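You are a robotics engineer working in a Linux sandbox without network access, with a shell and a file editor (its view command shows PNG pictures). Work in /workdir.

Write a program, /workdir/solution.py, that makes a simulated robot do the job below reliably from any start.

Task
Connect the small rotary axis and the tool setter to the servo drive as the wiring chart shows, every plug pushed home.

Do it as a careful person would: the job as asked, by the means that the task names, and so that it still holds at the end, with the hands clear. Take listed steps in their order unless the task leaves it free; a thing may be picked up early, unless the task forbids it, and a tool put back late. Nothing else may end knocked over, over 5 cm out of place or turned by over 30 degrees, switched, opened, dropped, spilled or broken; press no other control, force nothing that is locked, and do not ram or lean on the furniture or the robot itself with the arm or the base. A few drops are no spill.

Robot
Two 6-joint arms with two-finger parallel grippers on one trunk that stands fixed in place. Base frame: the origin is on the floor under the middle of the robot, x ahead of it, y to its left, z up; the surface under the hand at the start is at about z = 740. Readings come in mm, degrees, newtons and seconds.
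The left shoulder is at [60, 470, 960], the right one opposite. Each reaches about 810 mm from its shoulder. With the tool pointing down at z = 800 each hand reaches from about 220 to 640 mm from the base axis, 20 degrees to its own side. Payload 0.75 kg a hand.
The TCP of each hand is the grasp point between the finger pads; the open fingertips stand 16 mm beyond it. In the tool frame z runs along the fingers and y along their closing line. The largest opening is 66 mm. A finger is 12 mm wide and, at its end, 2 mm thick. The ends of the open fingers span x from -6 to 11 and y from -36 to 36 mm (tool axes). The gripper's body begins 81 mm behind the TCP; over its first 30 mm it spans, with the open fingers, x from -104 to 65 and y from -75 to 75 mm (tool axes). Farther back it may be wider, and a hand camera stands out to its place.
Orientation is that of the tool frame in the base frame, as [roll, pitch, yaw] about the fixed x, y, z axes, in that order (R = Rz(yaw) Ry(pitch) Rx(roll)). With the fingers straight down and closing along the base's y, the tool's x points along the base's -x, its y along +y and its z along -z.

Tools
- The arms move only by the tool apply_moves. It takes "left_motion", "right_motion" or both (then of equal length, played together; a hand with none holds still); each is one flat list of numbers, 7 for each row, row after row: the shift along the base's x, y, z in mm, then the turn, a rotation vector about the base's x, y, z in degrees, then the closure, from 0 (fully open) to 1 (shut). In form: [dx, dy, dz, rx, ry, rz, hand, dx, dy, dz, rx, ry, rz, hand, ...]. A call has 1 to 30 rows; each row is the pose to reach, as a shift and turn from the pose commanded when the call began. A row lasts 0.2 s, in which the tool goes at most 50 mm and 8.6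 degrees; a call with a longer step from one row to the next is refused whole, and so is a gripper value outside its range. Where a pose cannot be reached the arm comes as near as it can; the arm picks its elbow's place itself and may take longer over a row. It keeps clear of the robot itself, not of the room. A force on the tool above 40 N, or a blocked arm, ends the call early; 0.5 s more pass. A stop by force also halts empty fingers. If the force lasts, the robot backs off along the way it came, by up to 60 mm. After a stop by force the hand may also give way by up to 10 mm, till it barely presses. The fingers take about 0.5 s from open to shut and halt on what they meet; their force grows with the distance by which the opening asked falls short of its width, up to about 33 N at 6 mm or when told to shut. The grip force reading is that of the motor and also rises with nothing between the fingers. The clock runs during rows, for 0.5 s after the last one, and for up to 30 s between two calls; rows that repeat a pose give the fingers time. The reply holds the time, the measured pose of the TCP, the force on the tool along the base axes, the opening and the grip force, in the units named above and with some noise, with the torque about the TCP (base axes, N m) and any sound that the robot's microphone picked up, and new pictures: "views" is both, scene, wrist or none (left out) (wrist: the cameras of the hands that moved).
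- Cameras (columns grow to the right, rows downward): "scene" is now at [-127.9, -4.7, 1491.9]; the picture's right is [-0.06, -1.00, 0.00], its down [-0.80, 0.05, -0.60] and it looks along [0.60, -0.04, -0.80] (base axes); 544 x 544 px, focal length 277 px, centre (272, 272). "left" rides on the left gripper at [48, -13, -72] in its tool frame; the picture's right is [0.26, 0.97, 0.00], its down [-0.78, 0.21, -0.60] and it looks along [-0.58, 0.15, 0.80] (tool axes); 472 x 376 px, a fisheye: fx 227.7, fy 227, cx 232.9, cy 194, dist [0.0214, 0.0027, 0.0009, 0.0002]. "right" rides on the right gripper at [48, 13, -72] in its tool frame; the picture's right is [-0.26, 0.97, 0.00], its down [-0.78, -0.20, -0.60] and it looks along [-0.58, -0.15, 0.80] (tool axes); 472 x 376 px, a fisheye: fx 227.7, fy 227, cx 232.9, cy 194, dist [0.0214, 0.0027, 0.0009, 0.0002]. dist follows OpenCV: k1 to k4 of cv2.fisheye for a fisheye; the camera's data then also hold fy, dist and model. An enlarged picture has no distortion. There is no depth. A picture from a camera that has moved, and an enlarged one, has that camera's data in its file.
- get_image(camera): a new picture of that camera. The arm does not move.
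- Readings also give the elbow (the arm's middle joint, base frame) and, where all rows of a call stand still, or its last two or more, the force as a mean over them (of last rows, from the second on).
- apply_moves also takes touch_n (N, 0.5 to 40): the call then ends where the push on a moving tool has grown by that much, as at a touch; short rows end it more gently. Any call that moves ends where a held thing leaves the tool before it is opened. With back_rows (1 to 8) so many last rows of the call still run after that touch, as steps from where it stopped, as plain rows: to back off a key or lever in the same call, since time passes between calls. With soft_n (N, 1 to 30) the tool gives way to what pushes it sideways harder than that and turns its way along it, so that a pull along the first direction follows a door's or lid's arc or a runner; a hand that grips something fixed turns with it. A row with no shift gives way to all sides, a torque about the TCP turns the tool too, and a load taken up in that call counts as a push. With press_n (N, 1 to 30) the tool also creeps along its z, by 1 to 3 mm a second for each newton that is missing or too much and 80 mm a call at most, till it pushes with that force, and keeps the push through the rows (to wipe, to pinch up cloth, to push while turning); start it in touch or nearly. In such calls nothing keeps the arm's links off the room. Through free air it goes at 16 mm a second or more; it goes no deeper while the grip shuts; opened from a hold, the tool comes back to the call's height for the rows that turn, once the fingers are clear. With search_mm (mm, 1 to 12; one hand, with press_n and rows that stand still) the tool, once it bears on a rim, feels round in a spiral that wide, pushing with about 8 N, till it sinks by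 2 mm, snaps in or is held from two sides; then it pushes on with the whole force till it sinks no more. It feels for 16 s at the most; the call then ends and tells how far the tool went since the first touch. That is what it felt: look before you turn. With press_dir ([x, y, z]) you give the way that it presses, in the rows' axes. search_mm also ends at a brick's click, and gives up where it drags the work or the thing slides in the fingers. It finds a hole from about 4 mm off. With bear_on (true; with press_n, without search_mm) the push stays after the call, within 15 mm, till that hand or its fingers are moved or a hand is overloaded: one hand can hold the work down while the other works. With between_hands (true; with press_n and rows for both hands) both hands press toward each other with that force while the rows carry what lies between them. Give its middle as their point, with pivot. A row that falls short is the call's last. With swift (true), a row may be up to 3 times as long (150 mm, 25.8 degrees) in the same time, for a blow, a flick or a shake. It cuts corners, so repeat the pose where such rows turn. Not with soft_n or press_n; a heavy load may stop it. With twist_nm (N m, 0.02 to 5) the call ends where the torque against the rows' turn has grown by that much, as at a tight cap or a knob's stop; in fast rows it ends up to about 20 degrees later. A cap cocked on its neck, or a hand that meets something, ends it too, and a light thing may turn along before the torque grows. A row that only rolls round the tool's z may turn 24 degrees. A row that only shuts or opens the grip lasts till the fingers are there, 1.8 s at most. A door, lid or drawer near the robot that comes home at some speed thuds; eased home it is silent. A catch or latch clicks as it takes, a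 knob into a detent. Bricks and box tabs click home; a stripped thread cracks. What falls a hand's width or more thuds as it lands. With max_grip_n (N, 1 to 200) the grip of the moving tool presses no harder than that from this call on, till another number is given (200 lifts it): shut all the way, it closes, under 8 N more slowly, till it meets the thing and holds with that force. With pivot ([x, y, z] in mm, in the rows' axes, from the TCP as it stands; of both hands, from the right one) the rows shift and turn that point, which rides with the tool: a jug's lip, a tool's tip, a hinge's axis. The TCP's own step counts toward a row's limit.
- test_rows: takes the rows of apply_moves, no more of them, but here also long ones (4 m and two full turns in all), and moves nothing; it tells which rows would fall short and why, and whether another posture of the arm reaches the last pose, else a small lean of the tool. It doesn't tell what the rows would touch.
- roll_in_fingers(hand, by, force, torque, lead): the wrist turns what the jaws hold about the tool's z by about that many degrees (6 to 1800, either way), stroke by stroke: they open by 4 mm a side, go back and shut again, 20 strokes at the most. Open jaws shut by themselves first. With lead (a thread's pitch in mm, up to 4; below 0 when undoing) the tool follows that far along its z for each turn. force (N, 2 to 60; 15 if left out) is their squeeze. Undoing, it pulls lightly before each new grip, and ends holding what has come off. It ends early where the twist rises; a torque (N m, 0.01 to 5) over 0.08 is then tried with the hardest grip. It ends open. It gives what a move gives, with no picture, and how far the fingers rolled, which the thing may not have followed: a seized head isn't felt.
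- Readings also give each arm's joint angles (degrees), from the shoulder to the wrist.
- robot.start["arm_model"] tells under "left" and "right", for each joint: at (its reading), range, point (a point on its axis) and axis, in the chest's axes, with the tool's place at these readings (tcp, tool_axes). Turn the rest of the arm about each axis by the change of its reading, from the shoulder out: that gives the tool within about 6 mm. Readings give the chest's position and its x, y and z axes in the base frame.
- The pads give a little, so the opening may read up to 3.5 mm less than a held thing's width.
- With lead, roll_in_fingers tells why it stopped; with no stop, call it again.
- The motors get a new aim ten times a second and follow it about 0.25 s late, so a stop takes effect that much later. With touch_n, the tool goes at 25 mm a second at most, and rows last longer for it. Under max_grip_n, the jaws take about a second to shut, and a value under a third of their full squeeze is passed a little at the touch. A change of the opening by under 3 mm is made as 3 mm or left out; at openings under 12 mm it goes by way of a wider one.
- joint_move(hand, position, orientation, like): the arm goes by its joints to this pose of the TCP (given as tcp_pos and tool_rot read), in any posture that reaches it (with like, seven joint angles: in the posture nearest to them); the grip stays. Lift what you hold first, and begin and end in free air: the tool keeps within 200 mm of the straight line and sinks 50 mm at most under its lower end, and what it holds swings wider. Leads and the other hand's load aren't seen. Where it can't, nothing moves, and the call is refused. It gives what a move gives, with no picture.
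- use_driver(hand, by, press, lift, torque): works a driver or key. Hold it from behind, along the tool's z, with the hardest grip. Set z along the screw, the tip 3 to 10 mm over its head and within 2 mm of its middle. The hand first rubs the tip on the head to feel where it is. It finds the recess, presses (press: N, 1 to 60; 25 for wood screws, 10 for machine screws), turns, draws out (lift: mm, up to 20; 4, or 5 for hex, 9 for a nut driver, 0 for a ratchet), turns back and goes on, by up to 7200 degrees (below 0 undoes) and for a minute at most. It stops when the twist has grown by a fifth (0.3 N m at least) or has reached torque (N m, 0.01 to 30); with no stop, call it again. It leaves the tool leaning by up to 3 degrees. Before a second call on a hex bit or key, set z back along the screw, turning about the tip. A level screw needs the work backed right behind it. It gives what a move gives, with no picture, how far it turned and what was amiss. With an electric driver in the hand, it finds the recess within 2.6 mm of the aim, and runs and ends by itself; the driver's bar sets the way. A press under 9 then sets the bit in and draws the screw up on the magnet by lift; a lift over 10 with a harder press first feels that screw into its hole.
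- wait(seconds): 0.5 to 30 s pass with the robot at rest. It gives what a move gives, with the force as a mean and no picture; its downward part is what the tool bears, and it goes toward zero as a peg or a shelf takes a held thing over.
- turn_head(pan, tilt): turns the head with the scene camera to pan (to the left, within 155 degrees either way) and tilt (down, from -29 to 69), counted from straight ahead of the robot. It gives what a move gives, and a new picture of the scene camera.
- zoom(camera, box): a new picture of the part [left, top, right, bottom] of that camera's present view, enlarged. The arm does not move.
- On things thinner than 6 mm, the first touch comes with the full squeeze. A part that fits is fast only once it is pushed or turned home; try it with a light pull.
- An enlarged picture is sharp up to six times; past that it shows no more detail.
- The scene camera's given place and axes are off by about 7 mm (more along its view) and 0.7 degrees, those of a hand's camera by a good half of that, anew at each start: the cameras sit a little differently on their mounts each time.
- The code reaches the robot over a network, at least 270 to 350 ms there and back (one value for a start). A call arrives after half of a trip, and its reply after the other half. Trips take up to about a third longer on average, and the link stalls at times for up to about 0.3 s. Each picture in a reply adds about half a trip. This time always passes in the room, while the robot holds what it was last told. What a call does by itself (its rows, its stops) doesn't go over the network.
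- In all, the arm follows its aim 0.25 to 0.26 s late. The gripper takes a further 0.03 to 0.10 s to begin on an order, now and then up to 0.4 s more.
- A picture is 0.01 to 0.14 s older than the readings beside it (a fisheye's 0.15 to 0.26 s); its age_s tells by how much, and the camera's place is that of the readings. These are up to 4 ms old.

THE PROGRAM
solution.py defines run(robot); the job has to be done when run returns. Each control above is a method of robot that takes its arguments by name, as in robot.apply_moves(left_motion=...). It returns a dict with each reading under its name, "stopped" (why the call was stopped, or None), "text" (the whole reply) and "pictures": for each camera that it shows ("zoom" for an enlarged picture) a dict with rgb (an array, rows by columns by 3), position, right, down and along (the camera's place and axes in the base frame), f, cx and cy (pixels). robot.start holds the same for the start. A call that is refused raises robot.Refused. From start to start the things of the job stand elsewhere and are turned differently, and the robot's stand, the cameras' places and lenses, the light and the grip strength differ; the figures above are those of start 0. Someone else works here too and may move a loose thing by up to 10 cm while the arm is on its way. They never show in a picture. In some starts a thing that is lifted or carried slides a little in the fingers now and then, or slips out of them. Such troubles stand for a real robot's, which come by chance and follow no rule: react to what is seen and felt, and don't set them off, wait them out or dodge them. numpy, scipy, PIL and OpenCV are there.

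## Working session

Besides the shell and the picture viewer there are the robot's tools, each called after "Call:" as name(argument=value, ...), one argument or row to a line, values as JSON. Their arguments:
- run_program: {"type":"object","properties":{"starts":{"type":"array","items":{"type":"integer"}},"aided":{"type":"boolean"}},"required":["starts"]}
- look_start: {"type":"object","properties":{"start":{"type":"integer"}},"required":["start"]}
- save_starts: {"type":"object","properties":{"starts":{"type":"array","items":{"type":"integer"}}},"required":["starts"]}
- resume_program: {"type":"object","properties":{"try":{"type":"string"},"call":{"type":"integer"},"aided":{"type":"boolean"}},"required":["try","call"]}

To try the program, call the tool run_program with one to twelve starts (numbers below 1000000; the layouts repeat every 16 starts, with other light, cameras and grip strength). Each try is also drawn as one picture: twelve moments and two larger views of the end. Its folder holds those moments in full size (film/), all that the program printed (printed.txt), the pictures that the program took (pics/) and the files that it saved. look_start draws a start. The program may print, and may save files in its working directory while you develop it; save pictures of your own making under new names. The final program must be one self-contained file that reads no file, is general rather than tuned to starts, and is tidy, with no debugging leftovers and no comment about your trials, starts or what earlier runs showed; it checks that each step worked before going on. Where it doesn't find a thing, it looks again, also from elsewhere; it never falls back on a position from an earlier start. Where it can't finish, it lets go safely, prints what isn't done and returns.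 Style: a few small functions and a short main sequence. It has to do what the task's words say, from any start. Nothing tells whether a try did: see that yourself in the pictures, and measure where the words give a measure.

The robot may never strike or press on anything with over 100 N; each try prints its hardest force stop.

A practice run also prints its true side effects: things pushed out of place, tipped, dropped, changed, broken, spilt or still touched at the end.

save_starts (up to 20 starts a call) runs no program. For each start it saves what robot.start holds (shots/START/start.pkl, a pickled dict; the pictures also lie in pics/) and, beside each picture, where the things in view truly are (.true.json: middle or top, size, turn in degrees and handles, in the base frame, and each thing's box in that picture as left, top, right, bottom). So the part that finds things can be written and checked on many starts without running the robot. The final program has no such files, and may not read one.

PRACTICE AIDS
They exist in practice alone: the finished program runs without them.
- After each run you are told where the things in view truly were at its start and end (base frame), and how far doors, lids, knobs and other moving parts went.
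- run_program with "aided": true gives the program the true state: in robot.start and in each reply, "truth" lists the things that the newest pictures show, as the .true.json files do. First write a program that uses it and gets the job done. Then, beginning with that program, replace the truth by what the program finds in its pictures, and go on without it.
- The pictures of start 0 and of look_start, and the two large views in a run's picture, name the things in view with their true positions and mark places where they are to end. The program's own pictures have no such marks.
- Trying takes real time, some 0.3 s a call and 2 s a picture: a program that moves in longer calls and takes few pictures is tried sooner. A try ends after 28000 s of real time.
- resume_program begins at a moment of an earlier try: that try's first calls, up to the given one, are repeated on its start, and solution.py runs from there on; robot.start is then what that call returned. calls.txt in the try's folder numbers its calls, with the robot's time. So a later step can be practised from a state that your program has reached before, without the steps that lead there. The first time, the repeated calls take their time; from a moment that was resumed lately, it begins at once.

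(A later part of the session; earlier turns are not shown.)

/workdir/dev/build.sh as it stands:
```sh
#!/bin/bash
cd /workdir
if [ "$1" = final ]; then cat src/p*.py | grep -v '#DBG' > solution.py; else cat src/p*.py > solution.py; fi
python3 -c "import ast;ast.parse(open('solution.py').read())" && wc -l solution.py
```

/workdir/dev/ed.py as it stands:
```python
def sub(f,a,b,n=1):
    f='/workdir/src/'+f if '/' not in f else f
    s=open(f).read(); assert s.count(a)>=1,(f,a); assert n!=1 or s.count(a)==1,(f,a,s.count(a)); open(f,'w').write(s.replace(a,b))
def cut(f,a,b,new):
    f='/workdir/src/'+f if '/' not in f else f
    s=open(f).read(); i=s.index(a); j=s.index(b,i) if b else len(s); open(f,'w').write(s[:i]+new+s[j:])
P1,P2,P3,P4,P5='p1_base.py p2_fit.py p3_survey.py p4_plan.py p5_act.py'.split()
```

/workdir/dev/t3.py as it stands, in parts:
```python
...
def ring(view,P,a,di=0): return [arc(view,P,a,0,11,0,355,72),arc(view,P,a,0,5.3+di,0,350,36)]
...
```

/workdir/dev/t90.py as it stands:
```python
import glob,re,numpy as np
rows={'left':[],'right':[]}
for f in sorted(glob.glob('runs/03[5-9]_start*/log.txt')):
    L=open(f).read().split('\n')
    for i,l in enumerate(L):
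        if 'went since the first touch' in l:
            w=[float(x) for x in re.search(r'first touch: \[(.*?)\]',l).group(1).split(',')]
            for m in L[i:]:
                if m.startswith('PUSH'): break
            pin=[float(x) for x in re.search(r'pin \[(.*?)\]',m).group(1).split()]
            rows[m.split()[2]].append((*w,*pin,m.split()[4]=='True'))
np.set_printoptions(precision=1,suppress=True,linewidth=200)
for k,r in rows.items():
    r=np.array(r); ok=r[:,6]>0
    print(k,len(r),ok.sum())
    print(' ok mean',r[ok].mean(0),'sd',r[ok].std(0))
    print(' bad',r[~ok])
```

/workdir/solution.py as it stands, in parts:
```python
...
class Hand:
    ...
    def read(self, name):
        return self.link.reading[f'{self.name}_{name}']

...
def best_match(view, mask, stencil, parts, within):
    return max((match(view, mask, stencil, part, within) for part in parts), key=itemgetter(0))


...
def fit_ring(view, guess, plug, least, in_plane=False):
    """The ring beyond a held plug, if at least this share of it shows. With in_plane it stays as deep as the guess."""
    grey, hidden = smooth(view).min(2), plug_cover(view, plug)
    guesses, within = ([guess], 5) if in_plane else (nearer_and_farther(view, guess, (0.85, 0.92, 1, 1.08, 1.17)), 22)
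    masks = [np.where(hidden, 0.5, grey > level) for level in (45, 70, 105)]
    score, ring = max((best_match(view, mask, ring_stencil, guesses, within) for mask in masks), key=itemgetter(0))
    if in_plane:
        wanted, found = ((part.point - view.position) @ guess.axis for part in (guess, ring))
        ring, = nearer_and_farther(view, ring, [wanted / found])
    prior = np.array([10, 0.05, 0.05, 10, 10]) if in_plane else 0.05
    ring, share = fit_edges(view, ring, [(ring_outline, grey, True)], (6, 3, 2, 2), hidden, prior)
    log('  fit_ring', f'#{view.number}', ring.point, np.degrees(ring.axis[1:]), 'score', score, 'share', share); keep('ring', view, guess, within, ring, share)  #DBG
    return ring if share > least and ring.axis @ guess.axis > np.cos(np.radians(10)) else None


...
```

Call:
run_program(
  starts=[121,85,150,151,152,153,154,155,156,157,158,159],
  aided=true,
)

```text
start 121: the program ran to its end; ended at 892 s after 511 calls; force stops 0; side effects: none; picture: runs/040_start121/film.png
truly, at the start (base frame, mm): orange lead middle [261.0, 28.0, 743.0]; orange plug middle [272.0, 270.0, 748.0], turned -3.0 degrees; orange plug middle [250.0, -214.0, 748.0], turned -3.0 degrees; green lead middle [404.0, 100.0, 744.0]; green plug middle [359.0, 333.0, 748.0], turned 18.0 degrees; green plug middle [456.0, -130.0, 748.0], turned 12.0 degrees; blue lead middle [414.0, -4.0, 743.0]; blue plug middle [407.0, 232.0, 748.0], turned 8.0 degrees; blue plug middle [399.0, -242.0, 748.0], turned 0.0 degrees; yellow lead middle [467.0, 194.0, 744.0]; yellow plug middle [448.0, 23.0, 748.0], turned -6.0 degrees; wiring chart middle [730.0, 70.0, 873.0], turned -92.0 degrees
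truly, at the end (base frame, mm): orange lead middle [366.0, -77.0, 758.0]; orange plug middle [487.0, 29.0, 787.0], turned -86.0 degrees; orange plug middle [487.0, -160.0, 788.0], turned 83.0 degrees; green lead middle [403.0, -39.0, 764.0]; green plug middle [487.0, 138.0, 788.0], turned -93.0 degrees; green plug middle [487.0, -214.0, 788.0], turned 88.0 degrees; blue lead middle [383.0, -31.0, 758.0]; blue plug middle [487.0, 83.0, 789.0], turned 97.0 degrees; blue plug middle [487.0, -107.0, 788.0], turned 90.0 degrees; yellow lead middle [433.0, 243.0, 753.0]; yellow plug middle [487.0, 191.0, 787.0], turned 93.0 degrees; stepped top jaw middle [343.0, 545.0, 760.0], turned 3.0 degrees; master jaw middle [335.0, 630.0, 759.0], turned -6.0 degrees; stepped top jaw middle [428.0, 545.0, 760.0], turned -4.0 degrees; rest pad middle [377.0, -627.0, 761.0], turned -90.0 degrees; master jaw middle [420.0, 630.0, 759.0], turned 7.0 degrees
a plug was not carried freely: stopped in row 5 (left hand): the held thing left the tool; the commanded pose is now the measured one
All seven plugs are home.

start 85: the program ran to its end; ended at 698 s after 420 calls; force stops 0; side effects: none; picture: runs/040_start85/film.png
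truly, at the start (base frame, mm): orange lead middle [293.0, 72.0, 743.0]; orange plug middle [298.0, 314.0, 748.0], turned -1.0 degrees; orange plug middle [289.0, -171.0, 748.0], turned -1.0 degrees; green lead middle [382.0, -26.0, 743.0]; green plug middle [327.0, 210.0, 748.0], turned 13.0 degrees; green plug middle [436.0, -263.0, 748.0], turned 13.0 degrees; blue lead middle [480.0, -102.0, 743.0]; blue plug middle [488.0, 140.0, 748.0], turned -2.0 degrees; blue plug middle [472.0, -345.0, 748.0], turned -2.0 degrees; yellow lead middle [446.0, 180.0, 744.0]; yellow plug middle [435.0, 17.0, 748.0], turned -4.0 degrees
truly, at the end (base frame, mm): orange lead middle [367.0, -130.0, 759.0]; orange plug middle [487.0, -20.0, 788.0], turned -95.0 degrees; orange plug middle [487.0, -210.0, 789.0], turned 84.0 degrees; green lead middle [402.0, -86.0, 759.0]; green plug middle [487.0, 87.0, 787.0], turned -85.0 degrees; green plug middle [486.0, -264.0, 788.0], turned 90.0 degrees; blue lead middle [385.0, -61.0, 759.0]; blue plug middle [487.0, 34.0, 787.0], turned -88.0 degrees; blue plug middle [487.0, -156.0, 788.0], turned 88.0 degrees; yellow lead middle [436.0, 223.0, 754.0]; yellow plug middle [487.0, 141.0, 788.0], turned 89.0 degrees; stepped top jaw middle [343.0, 495.0, 760.0], turned 3.0 degrees; master jaw middle [335.0, 580.0, 759.0], turned -6.0 degrees; stepped top jaw middle [428.0, 495.0, 760.0], turned -4.0 degrees; master jaw middle [420.0, 580.0, 759.0], turned 7.0 degrees; rest pad middle [377.0, -677.0, 761.0], turned -90.0 degrees
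All seven plugs are home.

start 150: the program ran to its end; ended at 591 s after 344 calls; force stops 0; side effects: none; picture: runs/040_start150/film.png
truly, at the start (base frame, mm): orange lead middle [261.0, 52.0, 743.0]; orange plug middle [271.0, 294.0, 748.0], turned -2.0 degrees; orange plug middle [250.0, -190.0, 748.0], turned -2.0 degrees; green lead middle [406.0, 123.0, 744.0]; green plug middle [374.0, 355.0, 748.0], turned 11.0 degrees; green plug middle [467.0, -96.0, 748.0], turned 22.0 degrees; blue lead middle [418.0, -38.0, 744.0]; blue plug middle [385.0, 188.0, 748.0], turned -18.0 degrees; blue plug middle [472.0, -269.0, 748.0], turned 11.0 degrees; yellow lead middle [454.0, 250.0, 744.0]; yellow plug middle [490.0, 102.0, 748.0], turned 23.0 degrees
truly, at the end (base frame, mm): orange lead middle [366.0, -79.0, 758.0]; orange plug middle [487.0, 29.0, 789.0], turned -97.0 degrees; orange plug middle [486.0, -160.0, 787.0], turned 135.0 degrees; green lead middle [409.0, -38.0, 761.0]; green plug middle [487.0, 137.0, 789.0], turned -91.0 degrees; green plug middle [487.0, -214.0, 788.0], turned 87.0 degrees; blue lead middle [388.0, 3.0, 760.0]; blue plug middle [487.0, 83.0, 788.0], turned -87.0 degrees; blue plug middle [487.0, -106.0, 788.0], turned -91.0 degrees; yellow lead middle [441.0, 282.0, 756.0]; yellow plug middle [487.0, 191.0, 789.0], turned -82.0 degrees; stepped top jaw middle [343.0, 545.0, 760.0], turned 3.0 degrees; rest pad middle [377.0, -627.0, 761.0], turned -90.0 degrees; master jaw middle [335.0, 630.0, 759.0], turned -6.0 degrees; stepped top jaw middle [428.0, 545.0, 760.0], turned -4.0 degrees; heel post middle [377.0, -669.0, 771.0], turned -90.0 degrees
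All seven plugs are home.

start 151: the program ran to its end; ended at 596 s after 363 calls; force stops 0; side effects: none; picture: runs/040_start151/film.png
truly, at the start (base frame, mm): orange lead middle [250.0, -103.0, 743.0]; orange plug middle [240.0, 139.0, 748.0], turned 2.0 degrees; orange plug middle [260.0, -345.0, 748.0], turned 2.0 degrees; green lead middle [451.0, -101.0, 743.0]; green plug middle [471.0, 141.0, 748.0], turned -5.0 degrees; green plug middle [431.0, -343.0, 748.0], turned -5.0 degrees; blue lead middle [352.0, -70.0, 743.0]; blue plug middle [316.0, 170.0, 748.0], turned 8.0 degrees; blue plug middle [388.0, -310.0, 748.0], turned 9.0 degrees; yellow lead middle [449.0, 120.0, 744.0]; yellow plug middle [433.0, -47.0, 748.0], turned -1.0 degrees
truly, at the end (base frame, mm): orange lead middle [364.0, -174.0, 763.0]; orange plug middle [487.0, -70.0, 788.0], turned -92.0 degrees; orange plug middle [487.0, -260.0, 789.0], turned 83.0 degrees; green lead middle [419.0, -136.0, 758.0]; green plug middle [487.0, 37.0, 788.0], turned -92.0 degrees; green plug middle [486.0, -314.0, 788.0], turned 87.0 degrees; blue lead middle [365.0, -126.0, 760.0]; blue plug middle [487.0, -16.0, 789.0], turned -95.0 degrees; blue plug middle [486.0, -206.0, 787.0], turned 97.0 degrees; yellow lead middle [434.0, 171.0, 753.0]; yellow plug middle [486.0, 92.0, 788.0], turned 88.0 degrees; stepped top jaw middle [343.0, 445.0, 760.0], turned 3.0 degrees; master jaw middle [335.0, 530.0, 759.0], turned -6.0 degrees; stepped top jaw middle [428.0, 445.0, 760.0], turned -4.0 degrees; master jaw middle [420.0, 530.0, 759.0], turned 7.0 degrees; stepped top jaw middle [513.0, 446.0, 760.0], turned 9.0 degrees
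the left hand did not get a grip
All seven plugs are home.

start 152: the program ran to its end; ended at 476 s after 284 calls; force stops 0; side effects: none; picture: runs/040_start152/film.png
truly, at the start (base frame, mm): orange lead middle [277.0, 121.0, 743.0]; orange plug middle [266.0, 363.0, 748.0], turned 3.0 degrees; orange plug middle [287.0, -122.0, 748.0], turned 2.0 degrees; green lead middle [291.0, 12.0, 744.0]; green plug middle [327.0, 250.0, 748.0], turned -9.0 degrees; green plug middle [249.0, -225.0, 748.0], turned -6.0 degrees; blue lead middle [356.0, -28.0, 743.0]; blue plug middle [373.0, 214.0, 748.0], turned -4.0 degrees; blue plug middle [338.0, -270.0, 748.0], turned -4.0 degrees; yellow lead middle [462.0, 220.0, 744.0]; yellow plug middle [464.0, 55.0, 748.0], turned -6.0 degrees
truly, at the end (base frame, mm): orange lead middle [368.0, -66.0, 760.0]; orange plug middle [487.0, 29.0, 789.0], turned -93.0 degrees; orange plug middle [487.0, -161.0, 789.0], turned 86.0 degrees; green lead middle [401.0, -43.0, 766.0]; green plug middle [487.0, 136.0, 788.0], turned -93.0 degrees; green plug middle [487.0, -214.0, 789.0], turned 86.0 degrees; blue lead middle [369.0, -27.0, 756.0]; blue plug middle [487.0, 83.0, 788.0], turned -95.0 degrees; blue plug middle [487.0, -106.0, 788.0], turned 89.0 degrees; yellow lead middle [434.0, 271.0, 755.0]; yellow plug middle [487.0, 190.0, 788.0], turned 92.0 degrees; rest pad middle [377.0, -627.0, 761.0], turned -90.0 degrees; stepped top jaw middle [343.0, 545.0, 760.0], turned 3.0 degrees; locating pin middle [423.0, -627.0, 769.0], turned -90.0 degrees; heel post middle [377.0, -669.0, 771.0], turned -90.0 degrees; stepped top jaw middle [428.0, 545.0, 760.0], turned -4.0 degrees
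All seven plugs are home.

start 153: the program ran to its end; ended at 670 s after 384 calls; force stops 0; side effects: none; picture: runs/040_start153/film.png
truly, at the start (base frame, mm): orange lead middle [261.0, 28.0, 743.0]; orange plug middle [272.0, 270.0, 748.0], turned -3.0 degrees; orange plug middle [250.0, -214.0, 748.0], turned -3.0 degrees; green lead middle [404.0, 100.0, 744.0]; green plug middle [359.0, 333.0, 748.0], turned 18.0 degrees; green plug middle [456.0, -130.0, 748.0], turned 12.0 degrees; blue lead middle [414.0, -4.0, 743.0]; blue plug middle [407.0, 232.0, 748.0], turned 8.0 degrees; blue plug middle [399.0, -242.0, 748.0], turned 0.0 degrees; yellow lead middle [467.0, 194.0, 744.0]; yellow plug middle [448.0, 23.0, 748.0], turned -6.0 degrees
truly, at the end (base frame, mm): orange lead middle [367.0, -82.0, 759.0]; orange plug middle [487.0, 29.0, 788.0], turned -91.0 degrees; orange plug middle [487.0, -160.0, 789.0], turned 84.0 degrees; green lead middle [403.0, -43.0, 763.0]; green plug middle [487.0, 136.0, 789.0], turned -94.0 degrees; green plug middle [487.0, -214.0, 788.0], turned 90.0 degrees; blue lead middle [407.0, -7.0, 765.0]; blue plug middle [487.0, 83.0, 788.0], turned -89.0 degrees; blue plug middle [487.0, -106.0, 789.0], turned 86.0 degrees; yellow lead middle [431.0, 248.0, 756.0]; yellow plug middle [487.0, 190.0, 789.0], turned 91.0 degrees; stepped top jaw middle [343.0, 545.0, 760.0], turned 3.0 degrees; stepped top jaw middle [428.0, 545.0, 760.0], turned -4.0 degrees; master jaw middle [335.0, 630.0, 759.0], turned -6.0 degrees; rest pad middle [377.0, -627.0, 761.0], turned -90.0 degrees; master jaw middle [420.0, 630.0, 759.0], turned 7.0 degrees
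the left hand did not get a grip
the left hand did not get a grip
the left hand did not get a grip
the green plug has moved too far in the fingers
All seven plugs are home.

start 154: the program ran to its end; ended at 571 s after 348 calls; force stops 0; side effects: none; picture: runs/040_start154/film.png
truly, at the start (base frame, mm): orange lead middle [322.0, 172.0, 743.0]; orange plug middle [389.0, 405.0, 748.0], turned -16.0 degrees; orange plug middle [257.0, -61.0, 748.0], turned -15.0 degrees; green lead middle [326.0, 77.0, 744.0]; green plug middle [323.0, 318.0, 748.0], turned 8.0 degrees; green plug middle [321.0, -165.0, 748.0], turned 0.0 degrees; blue lead middle [418.0, 35.0, 743.0]; blue plug middle [456.0, 275.0, 748.0], turned -9.0 degrees; blue plug middle [381.0, -205.0, 748.0], turned -9.0 degrees; yellow lead middle [463.0, 261.0, 747.0]; yellow plug middle [480.0, 96.0, 748.0], turned 7.0 degrees
truly, at the end (base frame, mm): orange lead middle [366.0, -27.0, 760.0]; orange plug middle [487.0, 79.0, 789.0], turned -99.0 degrees; orange plug middle [487.0, -111.0, 789.0], turned -84.0 degrees; green lead middle [404.0, 8.0, 764.0]; green plug middle [487.0, 187.0, 789.0], turned -92.0 degrees; green plug middle [487.0, -164.0, 788.0], turned 90.0 degrees; blue lead middle [389.0, 18.0, 760.0]; blue plug middle [487.0, 133.0, 789.0], turned -92.0 degrees; blue plug middle [487.0, -56.0, 789.0], turned 87.0 degrees; yellow lead middle [432.0, 318.0, 755.0]; yellow plug middle [487.0, 241.0, 789.0], turned 80.0 degrees; rest pad middle [377.0, -577.0, 761.0], turned -90.0 degrees; heel post middle [377.0, -619.0, 771.0], turned -90.0 degrees; locating pin middle [423.0, -577.0, 769.0], turned -90.0 degrees; stepped top jaw middle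 [343.0, 595.0, 760.0], turned 3.0 degrees; stepped top jaw middle [428.0, 595.0, 760.0], turned -4.0 degrees
All seven plugs are home.

start 155: the program ran to its end; ended at 714 s after 420 calls; force stops 0; side effects: none; picture: runs/040_start155/film.png
truly, at the start (base frame, mm): orange lead middle [347.0, 172.0, 743.0]; orange plug middle [340.0, 414.0, 748.0], turned 2.0 degrees; orange plug middle [354.0, -71.0, 748.0], turned 2.0 degrees; green lead middle [479.0, 166.0, 743.0]; green plug middle [469.0, 407.0, 748.0], turned 3.0 degrees; green plug middle [497.0, -73.0, 748.0], turned 8.0 degrees; blue lead middle [437.0, 76.0, 743.0]; blue plug middle [371.0, 311.0, 748.0], turned 16.0 degrees; blue plug middle [503.0, -159.0, 748.0], turned 20.0 degrees; yellow lead middle [509.0, 273.0, 747.0]; yellow plug middle [542.0, 116.0, 748.0], turned 15.0 degrees; stepped top jaw middle [478.0, 595.0, 760.0], turned -4.0 degrees; stepped top jaw middle [393.0, 595.0, 760.0], turned 3.0 degrees; stepped top jaw middle [563.0, 596.0, 760.0], turned 9.0 degrees
truly, at the end (base frame, mm): orange lead middle [418.0, -27.0, 761.0]; orange plug middle [537.0, 79.0, 788.0], turned -88.0 degrees; orange plug middle [537.0, -110.0, 787.0], turned 97.0 degrees; green lead middle [456.0, 7.0, 760.0]; green plug middle [537.0, 187.0, 789.0], turned -95.0 degrees; green plug middle [537.0, -164.0, 788.0], turned 91.0 degrees; blue lead middle [416.0, 29.0, 759.0]; blue plug middle [537.0, 132.0, 788.0], turned -87.0 degrees; blue plug middle [537.0, -56.0, 788.0], turned 86.0 degrees; yellow lead middle [481.0, 315.0, 755.0]; yellow plug middle [537.0, 241.0, 789.0], turned 90.0 degrees; stepped top jaw middle [393.0, 595.0, 760.0], turned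 3.0 degrees; rest pad middle [427.0, -577.0, 761.0], turned -90.0 degrees; heel post middle [427.0, -619.0, 771.0], turned -90.0 degrees; locating pin middle [473.0, -577.0, 769.0], turned -90.0 degrees; stepped top jaw middle [478.0, 595.0, 760.0], turned -4.0 degrees
the orange plug is not where it was
All seven plugs are home.

start 156: the program ran to its end; ended at 598 s after 356 calls; force stops 0; side effects: none; picture: runs/040_start156/film.png
truly, at the start (base frame, mm): orange lead middle [242.0, 50.0, 743.0]; orange plug middle [239.0, 293.0, 748.0], turned 1.0 degrees; orange plug middle [245.0, -192.0, 748.0], turned 1.0 degrees; green lead middle [354.0, 156.0, 743.0]; green plug middle [369.0, 396.0, 748.0], turned -4.0 degrees; green plug middle [333.0, -84.0, 748.0], turned -4.0 degrees; blue lead middle [360.0, 70.0, 744.0]; blue plug middle [318.0, 307.0, 748.0], turned 11.0 degrees; blue plug middle [397.0, -168.0, 748.0], turned 10.0 degrees; yellow lead middle [470.0, 265.0, 744.0]; yellow plug middle [482.0, 99.0, 748.0], turned -2.0 degrees; stepped top jaw middle [428.0, 595.0, 760.0], turned -4.0 degrees; stepped top jaw middle [343.0, 595.0, 760.0], turned 3.0 degrees; stepped top jaw middle [513.0, 596.0, 760.0], turned 9.0 degrees
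truly, at the end (base frame, mm): orange lead middle [367.0, -17.0, 759.0]; orange plug middle [487.0, 78.0, 788.0], turned -87.0 degrees; orange plug middle [487.0, -110.0, 788.0], turned 95.0 degrees; green lead middle [401.0, 7.0, 766.0]; green plug middle [487.0, 187.0, 789.0], turned -93.0 degrees; green plug middle [487.0, -164.0, 789.0], turned 84.0 degrees; blue lead middle [369.0, 21.0, 757.0]; blue plug middle [486.0, 133.0, 788.0], turned -93.0 degrees; blue plug middle [487.0, -56.0, 788.0], turned 88.0 degrees; yellow lead middle [436.0, 323.0, 755.0]; yellow plug middle [487.0, 241.0, 789.0], turned 85.0 degrees; rest pad middle [377.0, -577.0, 761.0], turned -90.0 degrees; heel post middle [377.0, -619.0, 771.0], turned -90.0 degrees; stepped top jaw middle [343.0, 595.0, 760.0], turned 3.0 degrees; locating pin middle [423.0, -577.0, 769.0], turned -90.0 degrees; stepped top jaw middle [428.0, 595.0, 760.0], turned -4.0 degrees
the green plug has moved too far in the fingers
All seven plugs are home.

start 157: the program ran to its end; ended at 638 s after 378 calls; force stops 0; side effects: none; picture: runs/040_start157/film.png
truly, at the start (base frame, mm): orange lead middle [370.0, 92.0, 744.0]; orange plug middle [367.0, 327.0, 748.0], turned 4.0 degrees; orange plug middle [389.0, -137.0, 748.0], turned 5.0 degrees; green lead middle [314.0, 94.0, 743.0]; green plug middle [319.0, 336.0, 748.0], turned -1.0 degrees; green plug middle [310.0, -149.0, 748.0], turned -1.0 degrees; blue lead middle [358.0, 8.0, 744.0]; blue plug middle [363.0, 245.0, 748.0], turned 0.0 degrees; blue plug middle [350.0, -230.0, 748.0], turned 2.0 degrees; yellow lead middle [406.0, 236.0, 745.0]; yellow plug middle [416.0, 75.0, 748.0], turned 1.0 degrees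; wiring chart middle [679.0, 10.0, 873.0], turned -90.0 degrees
truly, at the end (base frame, mm): orange lead middle [381.0, -18.0, 762.0]; orange plug middle [437.0, 30.0, 789.0], turned -96.0 degrees; orange plug middle [437.0, -161.0, 789.0], turned 84.0 degrees; green lead middle [368.0, -38.0, 765.0]; green plug middle [437.0, 137.0, 788.0], turned 91.0 degrees; green plug middle [437.0, -214.0, 788.0], turned -89.0 degrees; blue lead middle [353.0, -27.0, 761.0]; blue plug middle [437.0, 84.0, 788.0], turned -91.0 degrees; blue plug middle [436.0, -106.0, 788.0], turned 95.0 degrees; yellow lead middle [383.0, 257.0, 753.0]; yellow plug middle [437.0, 191.0, 787.0], turned 92.0 degrees; stepped top jaw middle [293.0, 545.0, 760.0], turned 3.0 degrees; stepped top jaw middle [378.0, 545.0, 760.0], turned -4.0 degrees; master jaw middle [285.0, 630.0, 759.0], turned -6.0 degrees; rest pad middle [327.0, -627.0, 761.0], turned -90.0 degrees; locating pin middle [373.0, -627.0, 769.0], turned -90.0 degrees
All seven plugs are home.

start 158: the program ran to its end; ended at 617 s after 411 calls; force stops 0; side effects: none; picture: runs/040_start158/film.png
truly, at the start (base frame, mm): orange lead middle [291.0, -5.0, 743.0]; orange plug middle [339.0, 233.0, 748.0], turned -11.0 degrees; orange plug middle [244.0, -242.0, 748.0], turned -11.0 degrees; green lead middle [372.0, -5.0, 743.0]; green plug middle [409.0, 232.0, 748.0], turned -6.0 degrees; green plug middle [329.0, -242.0, 748.0], turned -9.0 degrees; blue lead middle [371.0, -114.0, 744.0]; blue plug middle [369.0, 125.0, 748.0], turned -6.0 degrees; blue plug middle [364.0, -355.0, 748.0], turned 0.0 degrees; yellow lead middle [443.0, 144.0, 744.0]; yellow plug middle [435.0,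 -14.0, 748.0], turned -7.0 degrees; stepped top jaw middle [343.0, 445.0, 760.0], turned 3.0 degrees; stepped top jaw middle [428.0, 445.0, 760.0], turned -4.0 degrees; wiring chart middle [729.0, -72.0, 873.0], turned -88.0 degrees
truly, at the end (base frame, mm): orange lead middle [368.0, -158.0, 756.0]; orange plug middle [487.0, -70.0, 787.0], turned -91.0 degrees; orange plug middle [487.0, -260.0, 788.0], turned -81.0 degrees; green lead middle [401.0, -141.0, 765.0]; green plug middle [487.0, 37.0, 788.0], turned -93.0 degrees; green plug middle [488.0, -314.0, 788.0], turned 90.0 degrees; blue lead middle [390.0, -124.0, 756.0]; blue plug middle [487.0, -15.0, 788.0], turned -94.0 degrees; blue plug middle [487.0, -206.0, 789.0], turned 83.0 degrees; yellow lead middle [435.0, 172.0, 752.0]; yellow plug middle [487.0, 91.0, 787.0], turned 92.0 degrees; stepped top jaw middle [343.0, 445.0, 760.0], turned 3.0 degrees; master jaw middle [335.0, 530.0, 759.0], turned -6.0 degrees; stepped top jaw middle [428.0, 445.0, 760.0], turned -4.0 degrees; master jaw middle [420.0, 530.0, 759.0], turned 7.0 degrees; stepped top jaw middle [513.0, 446.0, 760.0], turned 9.0 degrees
All seven plugs are home.

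start 159: the program ran to its end; ended at 711 s after 440 calls; force stops 0; side effects: none; picture: runs/040_start159/film.png
truly, at the start (base frame, mm): orange lead middle [341.0, 65.0, 743.0]; orange plug middle [346.0, 307.0, 748.0], turned -1.0 degrees; orange plug middle [336.0, -178.0, 748.0], turned -1.0 degrees; green lead middle [493.0, 180.0, 743.0]; green plug middle [476.0, 422.0, 748.0], turned 4.0 degrees; green plug middle [507.0, -61.0, 748.0], turned 6.0 degrees; blue lead middle [501.0, -6.0, 744.0]; blue plug middle [458.0, 227.0, 748.0], turned 5.0 degrees; blue plug middle [541.0, -242.0, 748.0], turned 10.0 degrees; yellow lead middle [533.0, 243.0, 744.0]; yellow plug middle [545.0, 72.0, 748.0], turned 0.0 degrees
truly, at the end (base frame, mm): orange lead middle [416.0, -30.0, 758.0]; orange plug middle [537.0, 78.0, 788.0], turned -88.0 degrees; orange plug middle [536.0, -110.0, 788.0], turned 90.0 degrees; green lead middle [460.0, 10.0, 761.0]; green plug middle [537.0, 186.0, 789.0], turned 100.0 degrees; green plug middle [537.0, -164.0, 789.0], turned -90.0 degrees; blue lead middle [444.0, 28.0, 759.0]; blue plug middle [537.0, 133.0, 788.0], turned -89.0 degrees; blue plug middle [537.0, -56.0, 788.0], turned -88.0 degrees; yellow lead middle [481.0, 299.0, 754.0]; yellow plug middle [537.0, 241.0, 788.0], turned 85.0 degrees; rest pad middle [427.0, -577.0, 761.0], turned -90.0 degrees; heel post middle [427.0, -619.0, 771.0], turned -90.0 degrees; stepped top jaw middle [393.0, 595.0, 760.0], turned 3.0 degrees; locating pin middle [473.0, -577.0, 769.0], turned -90.0 degrees; pin holder middle [450.0, -640.0, 748.0], turned -90.0 degrees
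All seven plugs are home.
```

```bash
cd /workdir; grep '^PUSH.*clicked False' runs/040_start*/log.txt | sed 's/runs\///; s/\/log.txt//' | cut -c1-150; sed -i 's/03\[5-9\]/040/' dev/t90.py; python3 dev/t90.py
```

```text
040_start121:PUSH blue left clicked False steps 0 travel 9.22 most 8.70 pin [ -2.9   6.1 -17.7] lever 33.77
040_start121:PUSH green left clicked False steps 0 travel 6.08 most 3.30 pin [ 1.1 -5.1  3.2] lever 30.72
040_start121:PUSH orange left clicked False steps 0 travel 3.78 most 16.20 pin [-2.2 -1.8 -9. ] lever 30.24
040_start158:PUSH yellow left clicked False steps 10 travel 15.60 most 29.90 pin [ 8.3 -0.1  0.7] lever 28.22
040_start85:PUSH blue left clicked False steps 0 travel 4.79 most 7.40 pin [ -2.4   2.  -22.5] lever 30.71
040_start85:PUSH blue left clicked False steps 0 travel 1.35 most 12.20 pin [ -2.6 -10.6   7.7] lever 30.75
left 54 48
 ok mean [ 7.8 -0.3  0.1  9.  -0.2  0.8  1. ] sd [1.3 0.8 0.9 1.1 1.3 0.8 0. ]
 bad [[  1.5   7.9  -8.9  -2.9   6.1 -17.7   0. ]
 [  6.6  -1.3   5.1   1.1  -5.1   3.2   0. ]
 [  0.4   1.4  -7.1  -2.2  -1.8  -9.    0. ]
 [  5.8   0.4   1.    8.3  -0.1   0.7   0. ]
 [  1.2   6.9 -15.1  -2.4   2.  -22.5   0. ]
 [  0.3  -8.    5.6  -2.6 -10.6   7.7   0. ]]
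right 36 36
 ok mean [ 7.4 -0.5  0.7  9.6  0.8  0.5  1. ] sd [1.1 0.4 0.9 1.3 1.5 0.4 0. ]
 bad []
```

View /workdir/runs/040_start153/film.png

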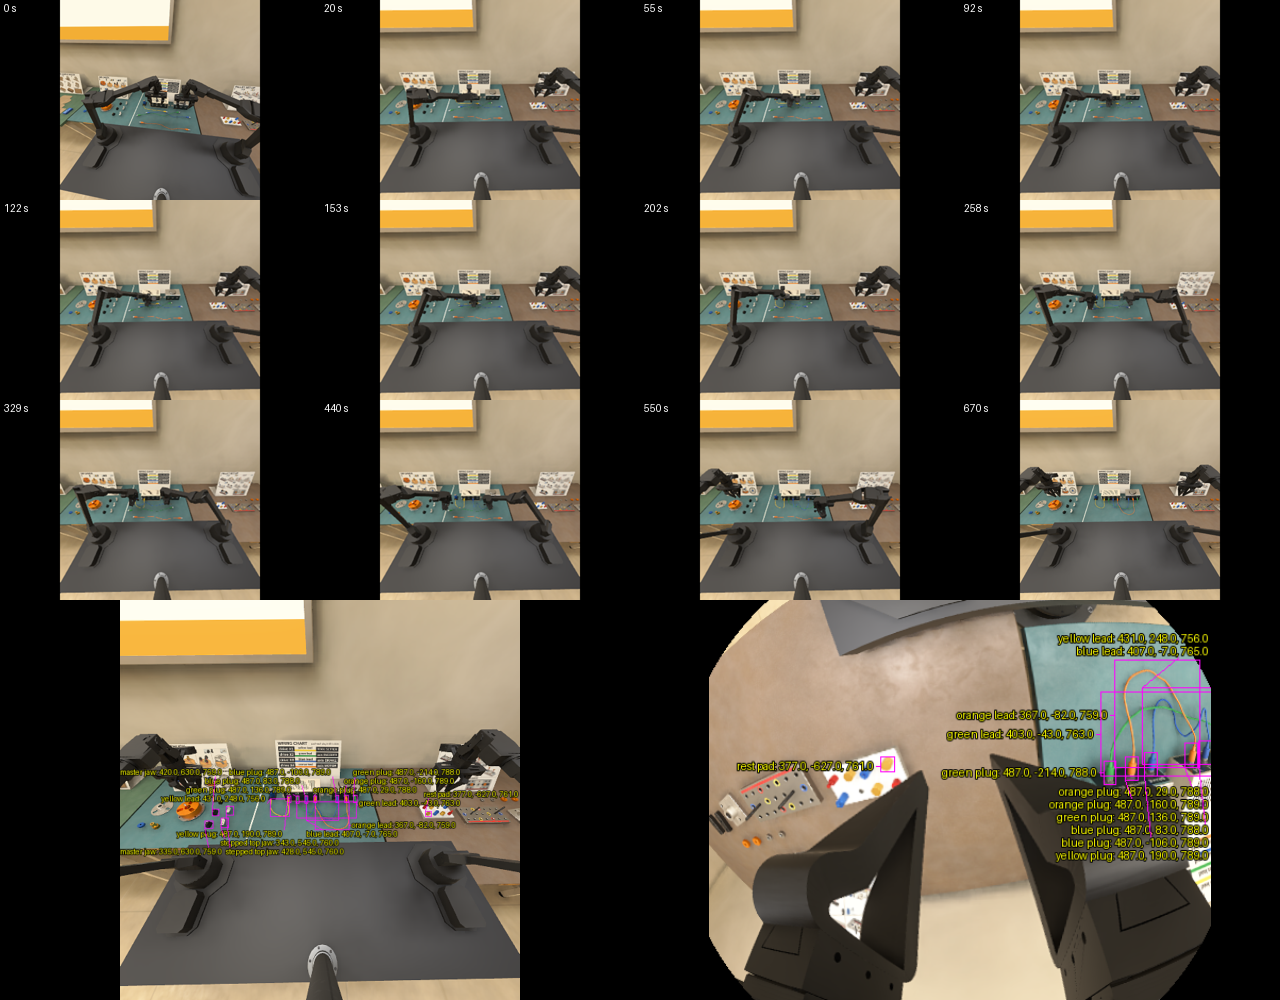

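```bash
cd /workdir; cp -r src dev/src_040; dev/build.sh final; grep -n -i 'dbg\|log(\|keep(\|pickle\|truth\|open(\|traceback\|start [0-9]\|trial\|earlier run' solution.py; python3 -m pyflakes solution.py 2>&1 | head; awk 'length>120' solution.py | wc -l; python3 - <<'E'
import ast,re
s=open('/workdir/solution.py').read(); t=ast.parse(s)
names=[n.name for n in ast.walk(t) if isinstance(n,(ast.FunctionDef,ast.ClassDef))]
names+=[x.id for n in t.body if isinstance(n,ast.Assign) for tt in n.targets for x in ast.walk(tt) if isinstance(x,ast.Name)]
print('unused:',[n for n in names if len(re.findall(r'\b'+n+r'\b',s))<2])
print(sorted(((n.end_lineno-n.lineno+1,n.name) for n in ast.walk(t) if isinstance(n,ast.FunctionDef)),reverse=True)[:8])
print('triple blank',len(re.findall(r'\n\n\n\n',s)))
for f in ast.walk(t):
    if isinstance(f,ast.FunctionDef):
        st={n.id for n in ast.walk(f) if isinstance(n,ast.Name) and isinstance(n.ctx,ast.Store)}|{a.arg for a in f.args.args}
        ld={n.id for n in ast.walk(f) if isinstance(n,ast.Name) and isinstance(n.ctx,ast.Load)}
        if st-ld-{'_'}: print(f.name,st-ld-{'_'})
E
sed -n 1,45p solution.py; tail -45 solution.py
```

```text
1273 solution.py
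python3.13: No module named pyflakes
0
unused: []
[(25, 'pick'), (24, 'read_chart'), (21, 'work_on'), (21, 'plan_tow'), (18, 'tow'), (18, 'plan_pinch'), (18, 'fit_edges'), (16, 'take_step')]
triple blank 0
fit_ring {'score'}
"""Wires the rotary axis and the tool setter to the servo drive as the wiring chart shows.

Lengths are in mm, angles in degrees and forces in N.
"""
from collections import namedtuple
from contextlib import suppress
from dataclasses import dataclass, replace
from itertools import product
from operator import itemgetter

import cv2
import numpy as np
from scipy.optimize import least_squares, linear_sum_assignment
from scipy.spatial.distance import cdist
from scipy.spatial.transform import Rotation

TABLE_Z = 740
# A plug is measured along its axis from where the coloured body meets the metal collar.
BODY_RADIUS, BODY_END, BOOT_START, BOOT_END, COLLAR_END, PIN_END = 8.3, -23.2, -25.1, -36.8, 10.7, 22
CABLE_RADIUS = 2.5
TABLE_MARGINS = 305, 110   # from the last socket to the table's near edge and to its right edge
SEATED = 11.7   # from the body of a plug that is home to the ring of its socket
RING_RADIUS, HOLE_RADIUS, SOCKET_PITCH, SOCKET_Z, BOX_TOP = 11.1, 4.8, 54, TABLE_Z + 46, TABLE_Z + 92
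# For each lead's colour: its range of hue with the least saturation, and a mix of channels in which it stands out.
HUES = {'yellow': (36, 75, 0.44), 'green': (95, 150, 0.36), 'blue': (203, 245, 0.33), 'orange': (5, 36, 0.55)}
TINTS = {'yellow': (.5, .5, -1), 'green': (-.3, 1, -.7), 'blue': (0, -1, 1), 'orange': (1, -.6, -.4)}
AHEAD, LEFT, UP = np.eye(3)
FULL_OPENING, WRIST_TO_TCP, ARM_LINK = 66, 200, 303
BEAM_FRONT, BEAM_TOP = 183, 842   # the robot's own beam, with the room that the arms leave round it
MOST_TRIES, MOST_STEPS = 12, 40
TILT = 25   # how far the fingers lean back from upright, along a plug that they hold
PAD = np.array([3.3, 0, 8.5])   # where the fingers hold a plug, in tool axes
CLOSE_UP, WIDE, WIDEST = [133, 65, 333, 265], [103, 0, 363, 260], [83, 0, 383, 300]   # parts of a hand camera's picture

Part = namedtuple('Part', 'point axis')   # a plug, socket or stretch of cable; the axis points the way a plug goes in
Loose = namedtuple('Loose', 'colour plug score')
Table = namedtuple('Table', 'plugs traces loops')


class Setback(Exception):
    """A step did not work."""


# ---------------------------------------------------------------- geometry

    """After a setback: lays down what the hand still holds, well before the sockets, and lifts it clear."""
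    ahead = sockets[0].axis
    if hand.held and hand.gap > 3 and not on_table(hand.position):
        hand.move(-max(130 - (sockets[0].point - hand.position) @ ahead, 0) * ahead, step=10)
        plug = hand.absolute(hand.held)
        axes = turn_between(plug.axis, unit(across(plug.axis, UP))) @ hand.axes
        position = np.append(plug.point[:2], TABLE_Z + BODY_RADIUS) - axes @ hand.held.point
        hand.go(position + 42 * UP, axes, step=20)
        with suppress(Setback):
            descend(hand, position, axes)
    if hand.held or hand.position[2] < BOX_TOP + 30:
        let_go(hand, 100 * UP - 20 * ahead)


def find_sockets(head, hands):
    for aside in (0, 8, -25, 25):
        try:
            return survey(head, hands, aside)
        except Setback as setback:
            print(setback)
    return []


def report(sockets):
    if not sockets:
        return 'Not done: nothing is plugged in.'
    left = [f'socket {k} from the left ({socket.colour})' for k, socket in enumerate(sockets, 1) if not socket.home]
    return 'Not done: ' + ', '.join(left) if left else 'All seven plugs are home.'


def run(robot):
    link = Link(robot)
    head, hands = Head(link), [Hand(link, 'left'), Hand(link, 'right')]
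    sockets = find_sockets(head, hands)
    for _ in range(MOST_STEPS if sockets else 0):
        try:
            if not take_step(head, hands, sockets):
                break
        except (Setback, robot.Refused) as setback:
            print(setback)
            for hand in hands:
                free_hand(hand, sockets)
    for hand in hands:
        hand.park()
    print(report(sockets))
```

```bash
cd /workdir; python3 - <<'E'
import sys; sys.path.insert(0,'dev')
from ed import *
sub(P2,"    score, ring = max((best_match(view, mask, ring_stencil","    _, ring = max((best_match(view, mask, ring_stencil")
sub(P2,"np.degrees(ring.axis[1:]), 'score', score, 'share', share)","np.degrees(ring.axis[1:]), 'share', share)")
E
dev/build.sh final; grep -c DBG solution.py; md5sum solution.py; cp solution.py dev/final_041.py
```

```text
1273 solution.py
0
a0c844745144dbe4d5a4b1612bb059b1  solution.py
```

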